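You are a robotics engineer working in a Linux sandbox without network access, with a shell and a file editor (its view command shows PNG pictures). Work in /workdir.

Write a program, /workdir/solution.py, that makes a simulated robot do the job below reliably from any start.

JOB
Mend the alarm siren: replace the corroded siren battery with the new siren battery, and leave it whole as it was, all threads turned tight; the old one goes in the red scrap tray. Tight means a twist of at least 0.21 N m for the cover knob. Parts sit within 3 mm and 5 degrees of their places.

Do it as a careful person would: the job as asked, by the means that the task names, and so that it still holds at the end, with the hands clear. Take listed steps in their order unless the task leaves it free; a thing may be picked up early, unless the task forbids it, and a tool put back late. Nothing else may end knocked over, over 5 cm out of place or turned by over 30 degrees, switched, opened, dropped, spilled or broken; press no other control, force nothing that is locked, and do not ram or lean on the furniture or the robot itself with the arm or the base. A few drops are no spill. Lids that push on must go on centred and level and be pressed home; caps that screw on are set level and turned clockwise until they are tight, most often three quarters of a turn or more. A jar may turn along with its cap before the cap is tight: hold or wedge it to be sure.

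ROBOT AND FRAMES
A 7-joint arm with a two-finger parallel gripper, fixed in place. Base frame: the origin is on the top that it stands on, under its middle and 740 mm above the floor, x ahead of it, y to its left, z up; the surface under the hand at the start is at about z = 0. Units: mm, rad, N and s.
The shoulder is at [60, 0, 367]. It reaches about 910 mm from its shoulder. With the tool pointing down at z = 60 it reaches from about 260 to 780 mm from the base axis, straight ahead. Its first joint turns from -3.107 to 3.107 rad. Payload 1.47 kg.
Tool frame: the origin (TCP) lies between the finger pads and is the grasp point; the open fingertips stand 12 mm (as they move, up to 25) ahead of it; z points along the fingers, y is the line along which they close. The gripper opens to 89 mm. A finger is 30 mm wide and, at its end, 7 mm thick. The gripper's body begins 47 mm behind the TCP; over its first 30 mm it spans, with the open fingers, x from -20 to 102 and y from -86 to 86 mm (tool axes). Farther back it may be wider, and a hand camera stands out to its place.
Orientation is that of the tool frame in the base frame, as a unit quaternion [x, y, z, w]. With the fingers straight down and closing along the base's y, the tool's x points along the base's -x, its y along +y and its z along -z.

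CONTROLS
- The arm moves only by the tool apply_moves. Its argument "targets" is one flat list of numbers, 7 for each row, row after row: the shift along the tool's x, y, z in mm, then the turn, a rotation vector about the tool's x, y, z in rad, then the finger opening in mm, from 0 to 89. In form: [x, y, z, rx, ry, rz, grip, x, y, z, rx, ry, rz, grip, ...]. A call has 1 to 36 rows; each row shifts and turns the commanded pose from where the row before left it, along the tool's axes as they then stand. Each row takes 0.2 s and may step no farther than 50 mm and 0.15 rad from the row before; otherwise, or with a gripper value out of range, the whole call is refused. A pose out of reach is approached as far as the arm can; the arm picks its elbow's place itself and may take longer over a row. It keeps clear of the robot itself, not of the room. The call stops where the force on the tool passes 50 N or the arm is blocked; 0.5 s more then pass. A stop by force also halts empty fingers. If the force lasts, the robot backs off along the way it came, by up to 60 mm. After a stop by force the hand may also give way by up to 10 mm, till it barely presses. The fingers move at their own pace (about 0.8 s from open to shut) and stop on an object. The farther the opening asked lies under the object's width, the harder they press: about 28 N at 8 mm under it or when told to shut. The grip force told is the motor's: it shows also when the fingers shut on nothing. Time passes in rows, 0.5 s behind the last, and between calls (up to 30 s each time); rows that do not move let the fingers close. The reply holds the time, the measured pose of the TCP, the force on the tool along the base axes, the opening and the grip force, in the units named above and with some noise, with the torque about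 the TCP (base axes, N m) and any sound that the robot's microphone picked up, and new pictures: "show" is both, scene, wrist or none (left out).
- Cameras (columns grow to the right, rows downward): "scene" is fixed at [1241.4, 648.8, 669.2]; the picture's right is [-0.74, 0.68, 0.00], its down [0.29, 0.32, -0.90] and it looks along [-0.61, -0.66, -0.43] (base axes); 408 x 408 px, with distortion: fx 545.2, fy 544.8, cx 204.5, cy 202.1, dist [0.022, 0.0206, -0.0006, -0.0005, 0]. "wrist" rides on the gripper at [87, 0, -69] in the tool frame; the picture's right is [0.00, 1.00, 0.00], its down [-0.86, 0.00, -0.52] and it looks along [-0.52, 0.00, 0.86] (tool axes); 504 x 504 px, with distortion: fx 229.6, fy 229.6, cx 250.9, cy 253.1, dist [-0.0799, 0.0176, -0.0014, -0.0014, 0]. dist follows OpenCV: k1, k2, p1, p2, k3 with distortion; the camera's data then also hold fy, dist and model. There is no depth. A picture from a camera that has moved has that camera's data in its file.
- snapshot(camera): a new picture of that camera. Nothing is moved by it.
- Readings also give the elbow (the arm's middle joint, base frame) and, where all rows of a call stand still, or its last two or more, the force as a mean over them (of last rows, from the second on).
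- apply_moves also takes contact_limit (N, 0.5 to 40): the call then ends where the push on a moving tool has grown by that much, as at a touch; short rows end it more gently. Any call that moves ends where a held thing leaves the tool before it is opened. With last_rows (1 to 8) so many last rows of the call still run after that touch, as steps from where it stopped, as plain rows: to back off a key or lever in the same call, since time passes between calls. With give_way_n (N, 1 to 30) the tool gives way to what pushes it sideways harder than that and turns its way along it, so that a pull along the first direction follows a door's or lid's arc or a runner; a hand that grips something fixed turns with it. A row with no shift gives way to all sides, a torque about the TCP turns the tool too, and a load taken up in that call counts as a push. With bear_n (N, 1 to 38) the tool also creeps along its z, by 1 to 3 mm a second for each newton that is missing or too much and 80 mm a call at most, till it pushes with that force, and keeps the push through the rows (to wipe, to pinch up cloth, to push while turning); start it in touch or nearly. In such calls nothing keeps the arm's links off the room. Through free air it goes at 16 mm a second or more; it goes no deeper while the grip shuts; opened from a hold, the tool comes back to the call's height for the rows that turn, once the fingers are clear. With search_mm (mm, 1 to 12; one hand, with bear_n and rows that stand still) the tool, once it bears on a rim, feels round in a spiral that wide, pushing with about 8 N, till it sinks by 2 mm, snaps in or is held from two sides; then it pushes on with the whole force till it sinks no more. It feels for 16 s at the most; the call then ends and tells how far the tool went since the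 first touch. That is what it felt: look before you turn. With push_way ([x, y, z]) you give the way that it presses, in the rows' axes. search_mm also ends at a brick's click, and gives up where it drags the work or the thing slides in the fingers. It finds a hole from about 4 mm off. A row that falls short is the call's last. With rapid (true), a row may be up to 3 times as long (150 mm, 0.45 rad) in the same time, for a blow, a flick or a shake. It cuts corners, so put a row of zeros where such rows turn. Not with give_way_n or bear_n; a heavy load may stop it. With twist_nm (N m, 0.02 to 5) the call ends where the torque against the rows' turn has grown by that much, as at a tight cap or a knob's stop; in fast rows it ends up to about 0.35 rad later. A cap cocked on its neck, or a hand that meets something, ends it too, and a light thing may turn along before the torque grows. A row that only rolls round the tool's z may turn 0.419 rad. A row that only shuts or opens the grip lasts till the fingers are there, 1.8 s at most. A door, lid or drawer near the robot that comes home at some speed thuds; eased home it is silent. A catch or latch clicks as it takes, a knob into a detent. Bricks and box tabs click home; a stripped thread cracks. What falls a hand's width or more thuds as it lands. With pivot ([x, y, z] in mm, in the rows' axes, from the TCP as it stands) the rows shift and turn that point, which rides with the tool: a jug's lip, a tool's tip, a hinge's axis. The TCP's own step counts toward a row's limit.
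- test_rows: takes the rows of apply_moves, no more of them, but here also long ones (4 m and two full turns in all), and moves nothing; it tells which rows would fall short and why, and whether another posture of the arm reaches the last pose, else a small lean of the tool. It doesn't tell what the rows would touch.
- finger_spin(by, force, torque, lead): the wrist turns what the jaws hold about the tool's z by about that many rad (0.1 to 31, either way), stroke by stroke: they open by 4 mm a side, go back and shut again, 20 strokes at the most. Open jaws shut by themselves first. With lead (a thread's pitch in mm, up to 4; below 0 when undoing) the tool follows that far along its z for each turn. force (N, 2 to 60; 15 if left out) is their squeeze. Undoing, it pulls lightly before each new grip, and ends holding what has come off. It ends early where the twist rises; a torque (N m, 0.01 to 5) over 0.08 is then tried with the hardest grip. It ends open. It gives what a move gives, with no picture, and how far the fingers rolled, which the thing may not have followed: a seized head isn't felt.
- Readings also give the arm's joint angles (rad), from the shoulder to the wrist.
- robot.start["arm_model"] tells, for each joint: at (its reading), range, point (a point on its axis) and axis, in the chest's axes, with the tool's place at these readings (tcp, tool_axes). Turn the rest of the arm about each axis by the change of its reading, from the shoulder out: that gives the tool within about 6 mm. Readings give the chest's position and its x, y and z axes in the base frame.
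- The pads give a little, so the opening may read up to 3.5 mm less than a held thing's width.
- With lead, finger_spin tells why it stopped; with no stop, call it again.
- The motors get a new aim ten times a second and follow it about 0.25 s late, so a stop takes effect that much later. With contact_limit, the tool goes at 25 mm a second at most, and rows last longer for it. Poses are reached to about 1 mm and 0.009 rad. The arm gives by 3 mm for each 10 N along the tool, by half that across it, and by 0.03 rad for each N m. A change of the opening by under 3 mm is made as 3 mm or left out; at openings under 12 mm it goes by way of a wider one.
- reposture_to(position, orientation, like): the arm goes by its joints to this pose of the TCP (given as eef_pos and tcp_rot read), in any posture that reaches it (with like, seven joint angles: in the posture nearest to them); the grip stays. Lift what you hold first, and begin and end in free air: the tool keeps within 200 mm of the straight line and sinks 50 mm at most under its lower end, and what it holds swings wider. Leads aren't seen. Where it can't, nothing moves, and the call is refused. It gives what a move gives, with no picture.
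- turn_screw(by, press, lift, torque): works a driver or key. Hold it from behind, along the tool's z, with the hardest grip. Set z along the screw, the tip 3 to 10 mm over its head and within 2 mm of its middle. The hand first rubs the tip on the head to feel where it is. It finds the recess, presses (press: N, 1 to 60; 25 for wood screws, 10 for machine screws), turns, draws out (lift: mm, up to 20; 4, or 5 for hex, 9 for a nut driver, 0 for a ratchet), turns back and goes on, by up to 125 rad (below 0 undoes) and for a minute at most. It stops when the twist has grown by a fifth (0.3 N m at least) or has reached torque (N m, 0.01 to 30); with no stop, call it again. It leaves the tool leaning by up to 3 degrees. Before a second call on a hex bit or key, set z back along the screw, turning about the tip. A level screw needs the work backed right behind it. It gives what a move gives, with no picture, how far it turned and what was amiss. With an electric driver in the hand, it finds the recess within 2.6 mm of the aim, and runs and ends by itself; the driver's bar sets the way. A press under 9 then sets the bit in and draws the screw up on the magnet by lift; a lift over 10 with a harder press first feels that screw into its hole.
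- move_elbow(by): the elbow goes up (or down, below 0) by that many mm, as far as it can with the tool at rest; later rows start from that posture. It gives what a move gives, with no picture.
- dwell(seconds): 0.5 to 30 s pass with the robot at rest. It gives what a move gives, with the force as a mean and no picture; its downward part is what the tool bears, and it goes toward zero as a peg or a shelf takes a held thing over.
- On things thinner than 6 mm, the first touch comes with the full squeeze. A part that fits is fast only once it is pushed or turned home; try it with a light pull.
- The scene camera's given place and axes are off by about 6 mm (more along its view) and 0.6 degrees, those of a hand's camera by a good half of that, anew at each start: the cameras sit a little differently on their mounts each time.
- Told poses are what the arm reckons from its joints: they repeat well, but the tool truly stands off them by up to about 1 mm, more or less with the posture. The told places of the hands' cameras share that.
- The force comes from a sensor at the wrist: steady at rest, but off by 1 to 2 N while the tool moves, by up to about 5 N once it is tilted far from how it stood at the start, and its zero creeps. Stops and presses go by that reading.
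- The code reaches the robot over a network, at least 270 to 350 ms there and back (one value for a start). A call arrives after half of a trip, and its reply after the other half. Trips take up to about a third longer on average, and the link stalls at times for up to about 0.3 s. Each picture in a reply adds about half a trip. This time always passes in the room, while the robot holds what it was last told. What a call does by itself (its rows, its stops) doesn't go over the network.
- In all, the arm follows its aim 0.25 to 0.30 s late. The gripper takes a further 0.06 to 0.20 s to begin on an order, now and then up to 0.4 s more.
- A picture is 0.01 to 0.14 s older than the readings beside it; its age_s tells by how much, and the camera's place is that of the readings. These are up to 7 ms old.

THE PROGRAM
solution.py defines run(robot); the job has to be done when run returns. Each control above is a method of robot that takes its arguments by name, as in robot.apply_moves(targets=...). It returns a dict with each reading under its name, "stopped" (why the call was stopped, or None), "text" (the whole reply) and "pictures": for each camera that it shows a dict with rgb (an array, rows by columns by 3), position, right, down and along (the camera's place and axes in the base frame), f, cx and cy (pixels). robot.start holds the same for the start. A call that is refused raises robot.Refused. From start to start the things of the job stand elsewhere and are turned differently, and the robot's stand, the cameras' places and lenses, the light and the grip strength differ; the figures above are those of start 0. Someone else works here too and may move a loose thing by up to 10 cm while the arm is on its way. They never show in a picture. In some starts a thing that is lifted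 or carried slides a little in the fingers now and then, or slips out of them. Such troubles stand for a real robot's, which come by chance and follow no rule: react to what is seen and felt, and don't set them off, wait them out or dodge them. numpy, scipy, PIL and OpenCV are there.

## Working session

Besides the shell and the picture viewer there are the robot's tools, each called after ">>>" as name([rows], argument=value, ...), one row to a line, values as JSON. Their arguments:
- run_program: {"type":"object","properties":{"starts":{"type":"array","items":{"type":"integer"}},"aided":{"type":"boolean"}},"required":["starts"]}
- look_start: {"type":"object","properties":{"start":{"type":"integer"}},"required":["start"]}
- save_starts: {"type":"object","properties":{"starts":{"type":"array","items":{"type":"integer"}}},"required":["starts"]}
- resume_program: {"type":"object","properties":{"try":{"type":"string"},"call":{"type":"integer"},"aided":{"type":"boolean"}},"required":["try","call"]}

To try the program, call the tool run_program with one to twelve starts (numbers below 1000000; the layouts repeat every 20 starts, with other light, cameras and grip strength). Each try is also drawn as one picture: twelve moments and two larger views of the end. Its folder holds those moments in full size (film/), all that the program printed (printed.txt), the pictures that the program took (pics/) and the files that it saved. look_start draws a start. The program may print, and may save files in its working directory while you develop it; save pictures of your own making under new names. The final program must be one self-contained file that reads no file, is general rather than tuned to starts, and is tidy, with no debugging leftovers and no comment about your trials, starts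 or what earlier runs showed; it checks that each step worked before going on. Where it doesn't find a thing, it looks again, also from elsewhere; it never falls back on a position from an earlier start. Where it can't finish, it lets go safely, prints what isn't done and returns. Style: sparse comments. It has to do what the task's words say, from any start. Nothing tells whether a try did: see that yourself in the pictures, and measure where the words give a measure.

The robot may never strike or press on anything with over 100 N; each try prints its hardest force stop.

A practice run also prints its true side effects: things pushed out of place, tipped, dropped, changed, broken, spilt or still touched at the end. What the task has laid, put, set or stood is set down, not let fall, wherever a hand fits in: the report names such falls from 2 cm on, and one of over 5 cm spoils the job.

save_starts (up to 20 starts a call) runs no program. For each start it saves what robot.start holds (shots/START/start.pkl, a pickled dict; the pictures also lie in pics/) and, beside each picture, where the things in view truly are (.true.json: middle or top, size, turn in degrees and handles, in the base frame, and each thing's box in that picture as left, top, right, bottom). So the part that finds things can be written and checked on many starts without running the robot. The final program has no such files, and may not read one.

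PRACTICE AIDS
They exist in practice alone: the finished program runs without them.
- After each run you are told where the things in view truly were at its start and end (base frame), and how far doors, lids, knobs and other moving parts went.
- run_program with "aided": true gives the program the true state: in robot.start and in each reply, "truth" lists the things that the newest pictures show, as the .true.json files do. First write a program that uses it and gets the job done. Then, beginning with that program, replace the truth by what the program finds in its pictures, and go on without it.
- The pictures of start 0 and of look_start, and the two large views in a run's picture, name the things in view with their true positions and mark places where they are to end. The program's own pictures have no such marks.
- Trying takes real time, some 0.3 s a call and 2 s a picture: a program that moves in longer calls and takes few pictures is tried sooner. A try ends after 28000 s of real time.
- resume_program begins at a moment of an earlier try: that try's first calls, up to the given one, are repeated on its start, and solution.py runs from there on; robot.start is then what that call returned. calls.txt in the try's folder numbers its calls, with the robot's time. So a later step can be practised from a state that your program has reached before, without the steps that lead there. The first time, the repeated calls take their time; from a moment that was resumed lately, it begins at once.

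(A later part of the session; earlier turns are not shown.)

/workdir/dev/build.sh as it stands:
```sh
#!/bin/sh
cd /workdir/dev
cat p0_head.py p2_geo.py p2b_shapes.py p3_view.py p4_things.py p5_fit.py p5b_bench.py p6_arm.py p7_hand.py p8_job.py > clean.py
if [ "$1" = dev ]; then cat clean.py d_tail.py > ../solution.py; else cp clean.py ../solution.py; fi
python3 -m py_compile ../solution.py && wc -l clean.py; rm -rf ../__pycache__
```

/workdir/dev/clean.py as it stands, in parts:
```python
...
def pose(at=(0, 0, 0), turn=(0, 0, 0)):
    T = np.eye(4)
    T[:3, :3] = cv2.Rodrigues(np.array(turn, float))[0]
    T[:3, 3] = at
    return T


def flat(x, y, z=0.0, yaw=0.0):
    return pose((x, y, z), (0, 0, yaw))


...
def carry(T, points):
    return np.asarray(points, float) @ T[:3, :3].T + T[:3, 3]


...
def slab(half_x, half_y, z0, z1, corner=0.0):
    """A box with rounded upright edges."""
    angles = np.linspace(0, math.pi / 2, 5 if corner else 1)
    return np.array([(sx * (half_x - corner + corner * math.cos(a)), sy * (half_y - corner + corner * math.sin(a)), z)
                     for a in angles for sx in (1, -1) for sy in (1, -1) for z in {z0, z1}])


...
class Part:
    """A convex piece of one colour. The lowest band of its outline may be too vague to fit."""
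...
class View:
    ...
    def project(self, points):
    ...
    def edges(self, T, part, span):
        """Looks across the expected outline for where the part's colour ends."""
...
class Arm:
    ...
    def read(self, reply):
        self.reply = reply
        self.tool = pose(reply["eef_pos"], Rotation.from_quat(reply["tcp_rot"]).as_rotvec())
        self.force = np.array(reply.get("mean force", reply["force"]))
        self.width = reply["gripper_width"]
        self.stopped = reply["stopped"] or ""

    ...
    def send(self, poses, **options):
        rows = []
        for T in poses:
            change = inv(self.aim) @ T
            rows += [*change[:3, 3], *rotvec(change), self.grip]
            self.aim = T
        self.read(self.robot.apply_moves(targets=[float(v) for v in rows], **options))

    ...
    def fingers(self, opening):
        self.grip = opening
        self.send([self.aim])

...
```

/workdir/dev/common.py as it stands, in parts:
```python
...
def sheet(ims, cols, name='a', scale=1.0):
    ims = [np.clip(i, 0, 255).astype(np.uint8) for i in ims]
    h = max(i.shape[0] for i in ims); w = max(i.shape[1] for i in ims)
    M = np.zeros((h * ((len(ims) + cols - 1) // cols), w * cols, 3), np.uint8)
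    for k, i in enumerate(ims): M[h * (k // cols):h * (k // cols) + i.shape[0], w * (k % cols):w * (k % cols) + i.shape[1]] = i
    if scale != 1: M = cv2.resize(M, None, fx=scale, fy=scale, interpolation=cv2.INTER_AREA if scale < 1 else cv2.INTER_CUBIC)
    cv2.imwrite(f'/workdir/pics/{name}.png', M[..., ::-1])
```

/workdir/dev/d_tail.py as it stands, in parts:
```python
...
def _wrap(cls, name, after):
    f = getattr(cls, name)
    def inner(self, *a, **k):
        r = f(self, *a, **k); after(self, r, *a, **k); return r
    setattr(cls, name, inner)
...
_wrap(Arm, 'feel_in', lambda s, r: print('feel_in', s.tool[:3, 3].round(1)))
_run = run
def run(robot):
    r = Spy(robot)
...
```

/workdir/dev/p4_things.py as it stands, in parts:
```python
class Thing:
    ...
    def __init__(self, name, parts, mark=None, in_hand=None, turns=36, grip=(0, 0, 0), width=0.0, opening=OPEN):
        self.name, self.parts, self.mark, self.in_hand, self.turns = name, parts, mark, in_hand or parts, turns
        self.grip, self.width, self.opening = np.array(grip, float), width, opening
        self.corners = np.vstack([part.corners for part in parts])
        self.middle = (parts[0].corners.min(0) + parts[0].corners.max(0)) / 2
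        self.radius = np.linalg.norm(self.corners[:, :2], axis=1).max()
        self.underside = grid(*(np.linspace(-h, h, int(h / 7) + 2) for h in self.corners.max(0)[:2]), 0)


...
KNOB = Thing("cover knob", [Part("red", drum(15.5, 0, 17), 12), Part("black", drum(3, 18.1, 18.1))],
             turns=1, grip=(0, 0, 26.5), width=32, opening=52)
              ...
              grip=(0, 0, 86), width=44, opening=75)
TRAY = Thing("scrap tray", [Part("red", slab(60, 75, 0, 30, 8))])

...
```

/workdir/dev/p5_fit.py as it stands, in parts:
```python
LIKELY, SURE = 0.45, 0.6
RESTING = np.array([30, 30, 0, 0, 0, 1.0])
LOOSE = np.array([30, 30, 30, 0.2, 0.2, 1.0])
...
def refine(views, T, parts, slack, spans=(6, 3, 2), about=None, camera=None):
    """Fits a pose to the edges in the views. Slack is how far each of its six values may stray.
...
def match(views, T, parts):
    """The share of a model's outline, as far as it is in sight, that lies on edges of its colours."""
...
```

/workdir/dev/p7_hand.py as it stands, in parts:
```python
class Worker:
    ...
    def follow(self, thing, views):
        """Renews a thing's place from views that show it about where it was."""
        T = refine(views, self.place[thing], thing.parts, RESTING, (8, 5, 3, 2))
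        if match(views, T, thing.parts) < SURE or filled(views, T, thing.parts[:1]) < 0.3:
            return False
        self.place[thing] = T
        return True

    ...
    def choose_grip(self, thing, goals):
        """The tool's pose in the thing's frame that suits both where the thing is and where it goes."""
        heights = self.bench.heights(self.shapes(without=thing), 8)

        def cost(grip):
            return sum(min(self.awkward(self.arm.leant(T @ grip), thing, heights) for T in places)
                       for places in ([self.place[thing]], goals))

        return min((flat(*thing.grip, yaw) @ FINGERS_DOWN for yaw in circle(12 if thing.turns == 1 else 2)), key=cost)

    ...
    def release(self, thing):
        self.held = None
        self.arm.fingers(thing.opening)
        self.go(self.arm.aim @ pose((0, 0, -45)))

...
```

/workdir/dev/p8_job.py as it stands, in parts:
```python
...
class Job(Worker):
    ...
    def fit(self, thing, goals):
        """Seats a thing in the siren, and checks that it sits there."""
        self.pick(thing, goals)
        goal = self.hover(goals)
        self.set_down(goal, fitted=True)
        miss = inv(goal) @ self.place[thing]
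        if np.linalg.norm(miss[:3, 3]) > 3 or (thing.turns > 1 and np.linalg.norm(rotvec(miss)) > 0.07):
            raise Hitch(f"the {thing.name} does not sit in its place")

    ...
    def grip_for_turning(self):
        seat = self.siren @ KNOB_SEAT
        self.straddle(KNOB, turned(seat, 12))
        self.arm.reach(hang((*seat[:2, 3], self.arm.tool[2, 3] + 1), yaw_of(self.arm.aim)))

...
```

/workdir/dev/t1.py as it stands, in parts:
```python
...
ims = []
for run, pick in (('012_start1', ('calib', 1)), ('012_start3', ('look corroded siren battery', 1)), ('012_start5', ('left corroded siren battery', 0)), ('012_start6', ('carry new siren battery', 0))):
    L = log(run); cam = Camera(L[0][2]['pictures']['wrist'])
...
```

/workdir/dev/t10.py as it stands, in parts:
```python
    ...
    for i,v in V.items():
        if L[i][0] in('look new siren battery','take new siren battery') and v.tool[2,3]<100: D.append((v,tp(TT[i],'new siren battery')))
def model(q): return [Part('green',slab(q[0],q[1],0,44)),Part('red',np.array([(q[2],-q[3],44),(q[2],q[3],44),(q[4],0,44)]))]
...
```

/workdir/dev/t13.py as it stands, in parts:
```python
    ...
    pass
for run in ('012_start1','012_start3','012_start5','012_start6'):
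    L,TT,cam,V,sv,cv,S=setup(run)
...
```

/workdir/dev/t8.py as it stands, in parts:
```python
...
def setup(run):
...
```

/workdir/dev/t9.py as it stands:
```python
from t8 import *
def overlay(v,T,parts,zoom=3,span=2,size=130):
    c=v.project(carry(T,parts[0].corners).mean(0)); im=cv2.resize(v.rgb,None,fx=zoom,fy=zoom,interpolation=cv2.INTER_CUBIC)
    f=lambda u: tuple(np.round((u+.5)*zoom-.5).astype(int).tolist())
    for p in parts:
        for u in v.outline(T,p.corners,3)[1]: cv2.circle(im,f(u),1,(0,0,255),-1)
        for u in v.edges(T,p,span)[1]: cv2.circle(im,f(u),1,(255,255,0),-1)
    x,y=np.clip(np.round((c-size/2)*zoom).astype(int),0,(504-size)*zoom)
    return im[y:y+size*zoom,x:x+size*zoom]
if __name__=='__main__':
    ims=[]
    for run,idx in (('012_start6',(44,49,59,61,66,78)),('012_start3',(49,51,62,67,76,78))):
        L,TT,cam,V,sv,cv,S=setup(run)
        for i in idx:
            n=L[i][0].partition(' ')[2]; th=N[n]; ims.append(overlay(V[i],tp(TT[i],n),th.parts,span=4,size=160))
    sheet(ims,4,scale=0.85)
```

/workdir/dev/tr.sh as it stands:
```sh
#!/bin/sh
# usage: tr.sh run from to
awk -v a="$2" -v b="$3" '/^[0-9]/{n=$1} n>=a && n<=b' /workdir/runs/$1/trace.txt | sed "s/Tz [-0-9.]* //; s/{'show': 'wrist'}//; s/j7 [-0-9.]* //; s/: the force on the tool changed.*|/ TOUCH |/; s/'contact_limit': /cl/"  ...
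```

>>> resume_program(try="013_start2", call=169, aided=true)

```text
start 2: the program ran to its end; ended at 683 s after 15 calls; force stops 0; side effects: sr knob is still touched; picture: runs/014_start2/film.png
truly, at the start (base frame, mm): new siren battery middle [555.0, -166.0, 22.0], turned -170.0 degrees; siren cover middle [250.0, -310.0, 59.0], turned 180.0 degrees; cover knob middle [188.0, -310.0, 85.0], turned 180.0 degrees; scrap top [481.0, -325.0, 4.0], turned 67.0 degrees; red scrap tray middle [481.0, -325.0, 15.0], turned 67.0 degrees; leaflet middle [361.0, -628.0, 133.0], turned 179.0 degrees
truly, at the end (base frame, mm): siren cover middle [249.0, -310.0, 59.0], turned -180.0 degrees; cover knob middle [188.0, -310.0, 85.0], turned -153.0 degrees; corroded siren battery middle [486.0, -327.0, 26.0], turned -127.0 degrees; scrap top [481.0, -325.0, 4.0], turned 67.0 degrees; red scrap tray middle [481.0, -325.0, 15.0], turned 67.0 degrees; leaflet middle [361.0, -628.0, 133.0], turned 179.0 degrees
grip [-0.05, 0.22, -0.01] 29.7 27.7 179.8 [(-158.0, 85.0)]
0 -0.24 -180.0 [(-158.0, 85.0)] None
1 -0.09 -179.7 [(-158.0, 85.0)] None
2 -0.28 -179.4 [(-158.0, 85.0)] None
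3 -0.29 -178.7 [(-157.0, 85.0)] None
4 -0.14 -178.3 [(-157.0, 85.0)] None
5 -0.31 -177.7 [(-156.0, 85.0)] None
6 -0.18 -177.4 [(-156.0, 85.0)] None
7 -0.13 -177.0 [(-156.0, 85.0)] None
8 -0.26 -176.4 [(-155.0, 85.0)] None
9 -0.21 -175.9 [(-155.0, 85.0)] None
10 -0.16 -175.5 [(-154.0, 85.0)] None
11 -0.28 -175.2 [(-154.0, 85.0)] None
12 -0.18 -174.5 [(-153.0, 85.0)] None
13 -0.13 -174.0 [(-153.0, 85.0)] None
```

```bash
cd /workdir; cat > solution.py <<'E'
import numpy as np, math
from scipy.spatial.transform import Rotation
def run(robot):
    def yaw(r):
        R=Rotation.from_quat(r['tcp_rot']).as_matrix(); return math.degrees(math.atan2(R[1,0],R[0,0]))
    def knob(r): return [(t['yaw'],t['centre'][2]) for t in r.get('truth',[]) if t['name']=='cover knob']
    r=robot.apply_moves(targets=[0,0,0,0,0,0,0],show='wrist'); print('grip',r['torque'],r['gripper_width'],r['finger_force'],round(yaw(r),1),knob(r))
    out=[]
    for k in range(24):
        r=robot.apply_moves(targets=[0,0,0,0,0,0.01 if k<8 else 0.03,0, 0,0,0,0,0,0,0],show='wrist' if k%4==3 else 'none')
        out.append((r['torque'][2],round(yaw(r),1),knob(r)[0][0],*[l for l in r['text'].split('\n') if 'sound' in l or 'heard' in l]))
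    print(out)
E
```

```text
(no output)
```

>>> resume_program(try="013_start2", call=169, aided=true)

```text
start 2: the program ran to its end; ended at 696 s after 25 calls; force stops 0; side effects: sr knob is still touched; picture: runs/015_start2/film.png
truly, at the start (base frame, mm): new siren battery middle [555.0, -166.0, 22.0], turned -170.0 degrees; siren cover middle [250.0, -310.0, 59.0], turned 180.0 degrees; cover knob middle [188.0, -310.0, 85.0], turned 180.0 degrees; scrap top [481.0, -325.0, 4.0], turned 67.0 degrees; red scrap tray middle [481.0, -325.0, 15.0], turned 67.0 degrees; leaflet middle [361.0, -628.0, 133.0], turned 179.0 degrees
truly, at the end (base frame, mm): siren cover middle [249.0, -310.0, 59.0], turned -180.0 degrees; cover knob middle [188.0, -310.0, 85.0], turned -173.0 degrees; corroded siren battery middle [486.0, -327.0, 26.0], turned -127.0 degrees; scrap top [481.0, -325.0, 4.0], turned 67.0 degrees; red scrap tray middle [481.0, -325.0, 15.0], turned 67.0 degrees; leaflet middle [361.0, -628.0, 133.0], turned 179.0 degrees
grip [-0.05, 0.22, -0.01] 29.7 27.7 179.8 [(-158.0, 85.0)]
[(0.17, 179.7, -158.0), (0.09, 179.2, -158.0), (0.21, 178.6, -159.0), (0.15, 178.1, -159.0), (0.25, 177.5, -159.0), (0.29, 177.0, -160.0), (0.25, 176.3, -160.0), (0.36, 175.8, -160.0), (0.16, 174.2, -162.0), (0.14, 172.5, -163.0), (0.13, 171.1, -164.0), (0.4, 169.1, -166.0), (0.34, 167.6, -167.0), (0.51, 166.1, -168.0), (0.44, 164.0, -168.0), (0.52, 162.5, -169.0), (0.58, 160.7, -170.0), (0.49, 159.0, -170.0), (0.45, 157.3, -171.0), (0.52, 155.5, -171.0), (0.51, 153.8, -172.0), (0.45, 152.0, -172.0), (0.47, 150.3, -172.0), (0.17, 148.6, -173.0)]
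```

```bash
cd /workdir/dev; ./build.sh dev; cat > t14.py <<'E'
from t9 import *
D=[]
for run in ('012_start1','012_start3','012_start5','012_start6'):
    L,TT,cam,V,sv,cv,S=setup(run)
    t=TT[9]['scrap']; T=flat(*t['top'][:2],0,math.radians(t['yaw']))
    for i,v in V.items():
        if L[i][0] in('survey','left corroded siren battery','look new siren battery'): D.append((v,T,L[i][0]))
def model(q): return [Part('red',np.vstack([slab(q[0],q[1],q[2],q[2],q[3]),slab(q[0]-q[4],q[1]-q[4],0,0,q[3]-q[4]+.01)]),0)]
q=np.array([60,75,30,8,0.])
for it in range(4):
    P=model(q)[0]; obs=[]
    for v,T,_ in D:
        pts,px,n,vis=v.edges(T,P,5 if it<2 else 3)
        if len(pts)<4: continue
        dd=np.linalg.norm(pts[:,None]-P.corners[None],axis=-1); o=np.argsort(dd,1)[:,:3]; w=1/(np.take_along_axis(dd,o,1)+1e-3); w/=w.sum(1,keepdims=True)
        obs.append((v,T,pts-(P.corners[o]*w[...,None]).sum(1),o,w,px,n,pts[:,2]>15))
    def res(z,split=False):
        c=model(z)[0].corners
        out=[((v.project(carry(T,off+(c[o]*w[...,None]).sum(1)))-px)*n).sum(1) for v,T,off,o,w,px,n,top in obs]
        return np.concatenate(out)
    r=least_squares(res,q,loss='soft_l1',f_scale=.4); q=r.x; top=np.concatenate([o[-1] for o in obs]); print(q,np.median(abs(r.fun[top])),np.median(abs(r.fun[~top])))
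ims=[overlay(v,T,model(q),zoom=2,span=4,size=330) for v,T,k in D if 'left' in k]
sheet(ims,2,scale=0.8)
E
python3 t14.py | tail -4
```

```text
1079 clean.py
[60.22 74.93 29.24 10.01  1.1 ] 0.4534933132695841 1.3570210759392127
[60.   74.69 29.24  9.55  1.45] 0.42841804751139145 1.2856101760125451
[60.02 74.73 29.22  9.5   1.33] 0.41079939507031704 1.0957018090508528
[60.03 74.76 29.22  9.58  1.36] 0.4126900421097051 1.0529845640184965
```

View /workdir/pics/a.png

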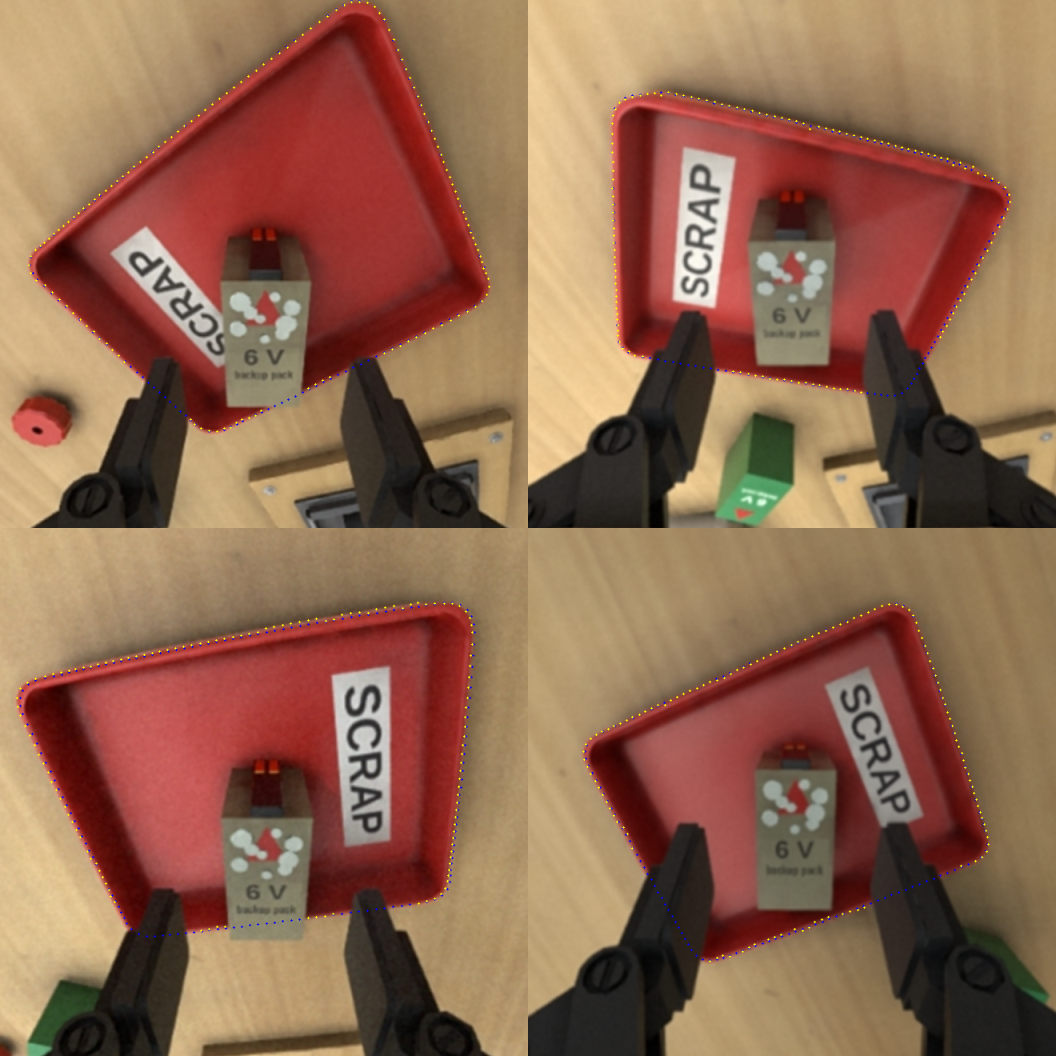

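```bash
cd /workdir/dev; python3 - <<'E'
s=open('p4_things.py').read()
s=s.replace('Part("red", slab(60, 75, 0, 30, 8))','Part("red", slab(60, 74.8, 0, 29.3, 9.5), 20)')
s=s.replace('''        self.corners = np.vstack(''','''        self.round = turns == 1
        self.corners = np.vstack(''')
open('p4_things.py','w').write(s)
s=open('p7_hand.py').read()
s=s.replace("T = refine(views, self.place[thing], thing.parts, RESTING, (8, 5, 3, 2))","T = refine(views, self.place[thing], thing.parts, SLIDING if thing.round else RESTING, (8, 5, 3, 2))")
s=s.replace("12 if thing.turns == 1 else 2","12 if thing.round else 2")
s=s.replace("if match(views, T, thing.parts) < SURE or","if match(views, T, thing.parts) < (SURE if len(views) == 1 else LIKELY) or")
open('p7_hand.py','w').write(s)
s=open('p5_fit.py').read()
s=s.replace("RESTING = np","SLIDING = np.array([30, 30, 0, 0, 0, 0.0])\nRESTING = np")
open('p5_fit.py','w').write(s)
s=open('p8_job.py').read()
s=s.replace("thing.turns > 1 and","not thing.round and")
open('p8_job.py','w').write(s)
s=open('d_tail.py').read()
s=s.replace("_run = run\n",'''def _probe(s, r):
    if 'truth' not in s.arm.reply: return
    a = s.arm; s.grip_for_turning(); a.fingers(0); out = []
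    for k in range(9):
        a.send([a.aim @ pose(turn=(0, 0, -0.008))] * 2); out.append(a.reply['torque'][2])
    print('undo torque', out, 'grip', a.reply['finger_force']); s.release(KNOB)
_wrap(Job, 'check_all', _probe)
_run = run
''')
open('d_tail.py','w').write(s)
E
./build.sh dev
```

```text
1081 clean.py
```

>>> run_program(starts=[4,7,8,9,10,11], aided=true)

```text
start 4: the program ran to its end; ended at 775 s after 220 calls; force stops 0; side effects: none; picture: runs/016_start4/film.png
truly, at the start (base frame, mm): new siren battery middle [466.0, -180.0, 22.0], turned 98.0 degrees; siren cover middle [250.0, -210.0, 59.0], turned 180.0 degrees; cover knob middle [188.0, -210.0, 85.0], turned 180.0 degrees; scrap top [590.0, -210.0, 4.0], turned 180.0 degrees; leaflet middle [212.0, -459.0, 133.0], turned -175.0 degrees; red scrap tray middle [590.0, -210.0, 15.0], turned 180.0 degrees
truly, at the end (base frame, mm): siren cover middle [249.0, -211.0, 59.0], turned -180.0 degrees; cover knob middle [188.0, -210.0, 85.0], turned 133.0 degrees; corroded siren battery middle [592.0, -210.0, 26.0], turned -111.0 degrees; scrap top [590.0, -210.0, 4.0], turned 180.0 degrees; leaflet middle [212.0, -459.0, 133.0], turned -175.0 degrees
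search new battery (446.6 -251.8 0.0 y-170.4 t0.0)
feel_in [ 188.3 -210.   108.7]
knob height 0.2986704185044289
search corroded battery (589.9 -210.6 4.6 y-21.2 t0.0)
undo torque [0.05, 0.09, -0.06, 0.15, 0.01, -0.06, -0.05, 0.21, -0.16] grip 28.2
The siren is mended, and the corroded battery is in the scrap tray.

start 7: the program ran to its end; ended at 333 s after 65 calls; force stops 0; side effects: none; picture: runs/016_start7/film.png
truly, at the start (base frame, mm): new siren battery middle [679.0, -276.0, 22.0], turned -118.0 degrees; siren cover middle [450.0, -260.0, 59.0], turned 180.0 degrees; cover knob middle [388.0, -260.0, 85.0], turned 180.0 degrees; scrap top [682.0, -107.0, 4.0], turned -22.0 degrees; leaflet middle [490.0, -513.0, 133.0], turned 169.0 degrees
truly, at the end (base frame, mm): new siren battery middle [679.0, -276.0, 22.0], turned -118.0 degrees; siren cover middle [450.0, -260.0, 59.0], turned 180.0 degrees; cover knob middle [285.0, -371.0, 15.0], turned 138.0 degrees; scrap top [682.0, -107.0, 4.0], turned -22.0 degrees; red scrap tray middle [682.0, -107.0, 15.0], turned -22.0 degrees
Stopped: the cover knob is nowhere to be seen. Not done: put the knob aside, put the cover aside, find the corroded battery, put the corroded battery in the tray, fit the new battery, fit the cover, screw the knob on tight, check the result.

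start 8: the program ran to its end; ended at 1132 s after 387 calls; force stops 0; side effects: none; picture: runs/016_start8/film.png
truly, at the start (base frame, mm): new siren battery middle [624.0, -281.0, 22.0], turned 18.0 degrees; siren cover middle [450.0, -310.0, 59.0], turned 180.0 degrees; cover knob middle [388.0, -310.0, 85.0], turned 180.0 degrees; scrap top [790.0, -310.0, 4.0], turned 180.0 degrees
truly, at the end (base frame, mm): siren cover middle [450.0, -311.0, 59.0], turned -180.0 degrees; cover knob middle [388.0, -310.0, 85.0], turned 167.0 degrees; corroded siren battery middle [767.0, -300.0, 26.0], turned -116.0 degrees; scrap top [789.0, -310.0, 4.0], turned 180.0 degrees; leaflet middle [552.0, -595.0, 133.0], turned 180.0 degrees
knob height -0.5188335229621259
search corroded battery (439.8 -505.8 47.6 y160.8 t9.4)
search corroded battery (40.3 -116.9 3.6 y12.2 t0.0)
search corroded battery (358.9 -337.3 11.9 y90.6 t10.5)
search corroded battery (414.1 -496.8 53.7 y-1.1 t26.9)
search corroded battery (426.0 -490.9 65.9 y-177.1 t13.4)
search corroded battery (426.7 -492.2 65.3 y3.4 t11.1)
search corroded battery (426.5 -491.2 63.2 y0.7 t17.9)
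Trying again: the fingers did not get around the corroded battery.
search corroded battery (4.9 -102.1 3.6 y53.0 t9.0)
search corroded battery (353.9 -334.4 24.8 y82.4 t0.0)
search corroded battery (407.8 -502.2 48.8 y-7.6 t20.4)
Trying again: the hand met something on its way.
search corroded battery (764.2 -299.5 5.3 y-18.9 t0.0)
search corroded battery (765.0 -299.3 5.0 y-26.0 t0.0)
undo torque [-0.07, -0.05, -0.26, -0.06, -0.3, -0.16, -0.02, -0.24, 0.0] grip 28.7
The siren is mended, and the corroded battery is in the scrap tray.

start 9: the program ran to its end; ended at 703 s after 197 calls; force stops 0; side effects: none; picture: runs/016_start9/film.png
truly, at the start (base frame, mm): new siren battery middle [544.0, -295.0, 22.0], turned -112.0 degrees; siren cover middle [350.0, -310.0, 59.0], turned 180.0 degrees; cover knob middle [288.0, -310.0, 85.0], turned 180.0 degrees; scrap top [690.0, -310.0, 4.0], turned 180.0 degrees
truly, at the end (base frame, mm): siren cover middle [350.0, -311.0, 59.0], turned 180.0 degrees; cover knob middle [288.0, -310.0, 85.0], turned 133.0 degrees; corroded siren battery middle [689.0, -315.0, 26.0], turned -117.0 degrees; scrap top [690.0, -310.0, 4.0], turned 180.0 degrees; leaflet middle [331.0, -596.0, 133.0], turned 175.0 degrees
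feel_in [ 405.2 -310.    58.6]
knob height -1.1152699350102608
undo torque [-0.01, -0.05, 0.13, 0.09, 0.0, 0.11, 0.22, 0.11, 0.01] grip 27.8
The siren is mended, and the corroded battery is in the scrap tray.

start 10: the program ran to its end; ended at 783 s after 222 calls; force stops 0; side effects: none; picture: runs/016_start10/film.png
truly, at the start (base frame, mm): new siren battery middle [491.0, 319.0, 22.0], turned -177.0 degrees; siren cover middle [537.0, 99.0, 59.0], turned -135.0 degrees; cover knob middle [494.0, 55.0, 85.0], turned -135.0 degrees; scrap top [684.0, 320.0, 4.0], turned 51.0 degrees; leaflet middle [731.0, -47.0, 133.0], turned -130.0 degrees
truly, at the end (base frame, mm): siren cover middle [537.0, 99.0, 59.0], turned -135.0 degrees; cover knob middle [494.0, 55.0, 85.0], turned -147.0 degrees; corroded siren battery middle [686.0, 321.0, 26.0], turned -63.0 degrees; scrap top [684.0, 320.0, 4.0], turned 51.0 degrees; leaflet middle [731.0, -47.0, 133.0], turned -130.0 degrees; red scrap tray middle [684.0, 320.0, 15.0], turned 51.0 degrees
search siren cover (374.6 250.1 0.0 y-120.9 t0.0)
Trying again: the siren cover slipped out of the fingers.
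search corroded battery (684.3 321.4 4.6 y27.5 t0.0)
feel_in [576.2 138.8  59.5]
knob height -0.9148809549814558
undo torque [-0.07, -0.19, -0.1, -0.17, 0.03, -0.13, -0.05, -0.03, -0.24] grip 27.8
The siren is mended, and the corroded battery is in the scrap tray.

start 11: the program ran to its end; ended at 839 s after 247 calls; force stops 0; side effects: none; picture: runs/016_start11/film.png
truly, at the start (base frame, mm): new siren battery middle [571.0, -328.0, 22.0], turned 130.0 degrees; siren cover middle [350.0, -310.0, 59.0], turned 180.0 degrees; cover knob middle [288.0, -310.0, 85.0], turned 180.0 degrees; scrap top [690.0, -310.0, 4.0], turned 180.0 degrees; leaflet middle [277.0, -588.0, 133.0], turned -171.0 degrees
truly, at the end (base frame, mm): siren cover middle [350.0, -310.0, 59.0], turned 180.0 degrees; cover knob middle [288.0, -310.0, 85.0], turned 133.0 degrees; corroded siren battery middle [687.0, -306.0, 26.0], turned -116.0 degrees; scrap top [690.0, -310.0, 4.0], turned 180.0 degrees; leaflet middle [277.0, -588.0, 133.0], turned -171.0 degrees
Trying again: the corroded battery did not come down on its place.
Trying again: the corroded battery did not come down on its place.
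search corroded battery (687.2 -301.7 4.2 y-25.0 t0.0)
feel_in [ 405.1 -310.9   59.6]
knob height -1.6904582691803398
search corroded battery (686.0 -305.4 3.9 y-25.4 t0.0)
undo torque [0.05, -0.04, -0.04, 0.06, -0.16, -0.23, -0.21, -0.14, 0.05] grip 28.2
The siren is mended, and the corroded battery is in the scrap tray.
```

```bash
cd /workdir; cat > solution.py <<'E'
import numpy as np, math
from scipy.spatial.transform import Rotation
def run(robot):
    def knob(r): return [(t['yaw'],t['centre'][2]) for t in r.get('truth',[]) if t['name']=='cover knob']
    for tq in (0.3,0.35,0.4,0.5,0.6,0.8,1.0,1.4):
        r=robot.finger_spin(by=3,force=20,lead=1.0,torque=tq)
        s=robot.apply_moves(targets=[0,0,0,0,0,0,47],show='wrist')
        print(tq,r['fingers rolled'],r['strokes'],(r['stopped'] or '')[:70],knob(s),[l for l in r['text'].split('\n') if 'sound' in l or 'heard' in l])
E
```

```text
(no output)
```

>>> resume_program(try="013_start2", call=169, aided=true)

```text
start 2: the program ran to its end; ended at 805 s after 16 calls; force stops 0; side effects: none; picture: runs/017_start2/film.png
truly, at the start (base frame, mm): new siren battery middle [555.0, -166.0, 22.0], turned -170.0 degrees; siren cover middle [250.0, -310.0, 59.0], turned 180.0 degrees; cover knob middle [188.0, -310.0, 85.0], turned 180.0 degrees; scrap top [481.0, -325.0, 4.0], turned 67.0 degrees; red scrap tray middle [481.0, -325.0, 15.0], turned 67.0 degrees; leaflet middle [361.0, -628.0, 133.0], turned 179.0 degrees
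truly, at the end (base frame, mm): siren cover middle [249.0, -310.0, 59.0], turned -180.0 degrees; cover knob middle [188.0, -310.0, 85.0], turned 179.0 degrees; corroded siren battery middle [486.0, -327.0, 26.0], turned -127.0 degrees; scrap top [481.0, -325.0, 4.0], turned 67.0 degrees; red scrap tray middle [481.0, -325.0, 15.0], turned 67.0 degrees; leaflet middle [361.0, -628.0, 133.0], turned 179.0 degrees
0.3 0.017 2 the twist at the wrist rose to the torque asked for [(-159.0, 85.0)] []
0.35 0.0 2 the twist at the wrist rose to the torque asked for [(-161.0, 85.0)] []
0.4 0.017 2 the twist at the wrist rose to the torque asked for [(-163.0, 85.0)] []
0.5 0.017 2 the twist at the wrist rose to the torque asked for [(-165.0, 85.0)] []
0.6 0.017 2 the twist at the wrist rose to the torque asked for [(-175.0, 85.0)] []
0.8 3.002 3  [(-178.0, 85.0)] []
1.0 3.002 2  [(-180.0, 85.0)] []
1.4 3.002 3  [(179.0, 85.0)] []
```

```bash
cd /workdir; dev/tr.sh 016_start7 28 45 210; echo; grep -n "scrap" runs/016_start11/trace.txt | head -1; dev/tr.sh 016_start11 72 100 200
```

```text
28 unscrew.spin t201 [387.6, -259.3, 108.8] yaw160.9 [-0.004, -0.001] F [0.2, -1.0, -0.2] w 44.8 {'by': -28, 'force': 20, 'lead': -1.0} -15.708  | 
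29 unscrew.spin t245 [386.9, -259.4, 115.8] yaw161.4 [0.002, 0.002] F [0.3, -0.5, -0.5] w 29.6 {'by': -28, 'force': 20, 'lead': -1.0} -9.425 it has come off its thread and is still held | 
30 park.hover.travel.go t247 [386.8, -259.1, 134.5] yaw161.4 [0.002, 0.002] F [0.3, -0.6, -0.8] w 29.6 {cl12}   | 
31 park.hover.travel.go t253 [236.7, -295.5, 134.6] yaw-53.1 [0.0, -0.0] F [0.5, -0.9, -0.3] w 0.0   stopped in row 28: the held thing left the tool; the commanded pose is now the measured one |  heard: thud
32 park.hover.travel.go.check_grip t255 [237.4, -294.7, 200.1] yaw-52.9 [0.002, -0.001] F [0.5, -0.7, -0.1] w 0.0    | 
33 park.hover.travel.go.check_grip.search.look_around.travel.go t259 [236.7, -295.2, 199.9] yaw75.9 [0.0, 0.003] F [0.3, -0.5, -0.4] w 88.8    | 
34 park.hover.travel.go.check_grip.search.look_around.view_past_load t260 [236.7, -295.2, 200.0] yaw75.7 [0.0, 0.003] F [0.3, -0.5, -0.4] w 88.8    | new[679, -276, 22]/-118/0 sir[450, -260, 59]/180/0 cov[285, 
35 park.hover.travel.go.check_grip.search.look_around.travel.go t264 [236.3, -295.5, 200.1] yaw-14.4 [0.0, -0.0] F [0.2, -0.8, -0.2] w 88.8    | 
36 park.hover.travel.go.check_grip.search.look_around.view_past_load t265 [236.3, -295.5, 200.1] yaw-14.4 [0.0, -0.0] F [0.3, -0.7, -0.2] w 88.8    | new[679, -276, 22]/-118/0 sir[450, -260, 59]/180/0 cov[285, 
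37 park.hover.travel.go.check_grip.search.look_around.travel.go t268 [236.8, -295.5, 199.9] yaw-104.3 [0.0, 0.0] F [0.7, -0.5, -0.2] w 88.8    | 
38 park.hover.travel.go.check_grip.search.look_around.view_past_load t270 [237.0, -295.7, 199.9] yaw-104.1 [0.0, 0.0] F [0.6, -0.6, -0.3] w 88.8    | new[679, -276, 22]/-118/0 sir[450, -260, 59]/180/0 cov[285, 
39 park.hover.travel.go.check_grip.search.look_around.travel.go t273 [236.5, -296.0, 199.7] yaw166.0 [0.002, -0.0] F [0.6, -0.7, -0.3] w 88.8    | 
40 park.hover.travel.go.check_grip.search.look_around.view_past_load t274 [236.6, -296.0, 199.6] yaw166.0 [0.002, -0.002] F [0.5, -0.6, -0.3] w 88.8    | new[679, -276, 22]/-118/0 sir[450, -260, 59]/180/0 cov[2
41 park.hover.travel.go.check_grip.search.look_around.travel.go t277 [449.6, -258.6, 290.4] yaw-168.6 [0.0, 0.0] F [0.4, -0.6, -0.4] w 88.8    | 
42 park.hover.travel.go.check_grip.search.look_around.view_past_load t278 [449.2, -258.5, 290.0] yaw-168.6 [0.0, 0.0] F [0.2, -0.6, -0.3] w 88.8    | new[679, -276, 22]/-118/0 sir[450, -260, 59]/180/0 cov[285, 
43 park.hover.travel.go.check_grip.search.look_around.travel.go t282 [449.7, -258.9, 290.3] yaw-78.6 [0.002, -0.001] F [0.7, -0.9, -0.4] w 88.8    | 
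44 park.hover.travel.go.check_grip.search.look_around.view_past_load t283 [449.4, -259.1, 290.2] yaw-78.7 [0.0, -0.0] F [0.6, -0.9, -0.4] w 88.8    | new[679, -276, 22]/-118/0 sir[450, -260, 59]/180/0 cov[285, 
45 park.hover.travel.go.check_grip.search.look_around.travel.go t287 [449.4, -259.3, 290.1] yaw11.4 [-0.002, -0.002] F [0.1, -0.5, -0.1] w 88.8    | 

21:   survey {'siren cover': '(350.7 -310.5 16.0 y-179.9 t0.0)', 'cover knob': '(288.7 -310.7 76.0 y-179.9 t0.0)', 'new battery': '(573.9 -327.0 0.0 y-141.0 t0.0)', 'scrap tray': '(690.7 -310.1 -0.0 y0.2 t0.0)'}
73 scrap.take.straddle t350 [406.0, -310.4, 58.9] yaw-90.0 [-0.003, 0.0] F [-0.3, -0.2, -0.2] w 49.6 {cl5}   | 
74 scrap.take.straddle t351 [405.9, -310.4, 59.1] yaw-90.1 [0.0, 0.0] F [-0.1, -0.3, -0.1] w 49.6    | new[571, -328, 22]/130/0 sir[392, -79, 43]/180/0 cov[136, -332, 9]/113/0 cor[405, -312, 38]/180/0
   follow corroded battery True m0.71 f0.49 (405.3 -310.5 16.0 y-90.0 t0.0)
75 scrap.take.fingers t353 [405.9, -310.3, 59.0] yaw-90.1 [0.0, 0.0] F [-0.6, 0.1, -0.2] w 29.9    | 
76 scrap.hover.travel.go t356 [405.2, -310.3, 107.9] yaw-90.1 [0.0, 0.0] F [-0.1, -0.4, -1.6] w 29.9 {cl12}   | 
77 scrap.hover.travel.go t360 [676.9, -307.5, 108.0] yaw-28.5 [0.005, 0.005] F [-0.5, -0.5, -1.6] w 29.9    | 
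78 scrap.hover.travel.go t361 [678.8, -307.2, 106.8] yaw-28.0 [-0.0, -0.002] F [-0.3, -0.3, -1.3] w 29.9 {cl6}   | 
79 scrap.hover.check_hold t362 [678.7, -307.4, 106.9] yaw-28.0 [-0.0, -0.002] F [-0.1, -0.3, -1.3] w 29.9    | new[571, -328, 22]/130/0 sir[392, -79, 43]/180/0 cov[136, -332, 9]/113/0 cor[680, -309, 8
   hold corroded battery [ 0.2  0.  42.9] yaw0.0 [-0.  0.] m0.55 (678.9 -307.6 64.0 y-28.0 t0.1)
80 scrap.view_past_load t363 [678.7, -307.4, 106.9] yaw-28.0 [-0.0, -0.002] F [-0.3, -0.3, -1.4] w 29.9    | new[571, -328, 22]/130/0 sir[392, -79, 43]/180/0 cov[136, -332, 9]/113/0 cor[680, -309, 86]
   follow scrap tray True m0.79 f0.89 (690.3 -309.8 -0.0 y0.2 t0.0)
81 scrap.set_down.lower.go t365 [679.1, -306.5, 102.2] yaw-28.0 [-0.0, -0.002] F [-0.3, -0.2, -1.7] w 29.9 {cl6}   | 
86 scrap.set_down.lower.check_hold t370 [681.9, -306.3, 88.8] yaw-27.5 [0.006, -0.008] F [-0.3, -0.2, -1.9] w 29.9    | new[571, -328, 22]/130/0 sir[392, -79, 43]/180/0 cov[136, -332, 9]/113/0 cor[683
   hold corroded battery [ 0.2  0.  42.8] yaw0.0 [-0. -0.] m0.55 (682.4 -306.7 46.0 y-27.6 t0.6)
91 scrap.set_down.lower t378 [683.6, -302.5, 61.9] yaw-27.0 [0.013, -0.013] F [-0.5, -0.3, -1.7] w 29.9 {cl4}   | 
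92 scrap.set_down.lower.go t380 [684.5, -302.5, 92.5] yaw-27.0 [0.013, -0.013] F [-0.4, -0.3, -2.2] w 29.9    | 
93 scrap.hover.travel.go t381 [685.1, -302.7, 94.0] yaw-26.5 [0.008, -0.008] F [-0.2, -0.1, -1.8] w 29.9    | 
94 scrap.hover.check_hold t382 [685.0, -303.0, 94.0] yaw-26.5 [0.008, -0.008] F [-0.3, -0.3, -1.9] w 29.9    | new[571, -328, 22]/130/0 sir[392, -79, 43]/180/0 cov[136, -332, 9]/113/0 cor[687, -304, 7
   hold corroded battery [ 0.2  0.  42.8] yaw0.0 [-0. -0.] m0.52 (685.5 -303.4 51.2 y-26.5 t0.7)
95 scrap.view_past_load t383 [685.1, -303.0, 94.1] yaw-26.5 [0.008, -0.008] F [-0.2, -0.2, -1.7] w 29.9    | new[571, -328, 22]/130/0 sir[392, -79, 43]/180/0 cov[136, -332, 9]/113/0 cor[687, -304, 73]
   follow scrap tray True m0.81 f0.89 (690.2 -309.8 -0.0 y0.2 t0.0)
96 scrap.set_down.lower.go t384 [685.3, -303.1, 90.8] yaw-26.5 [0.006, -0.008] F [-0.5, -0.3, -1.8] w 29.9 {cl6}   | 
```

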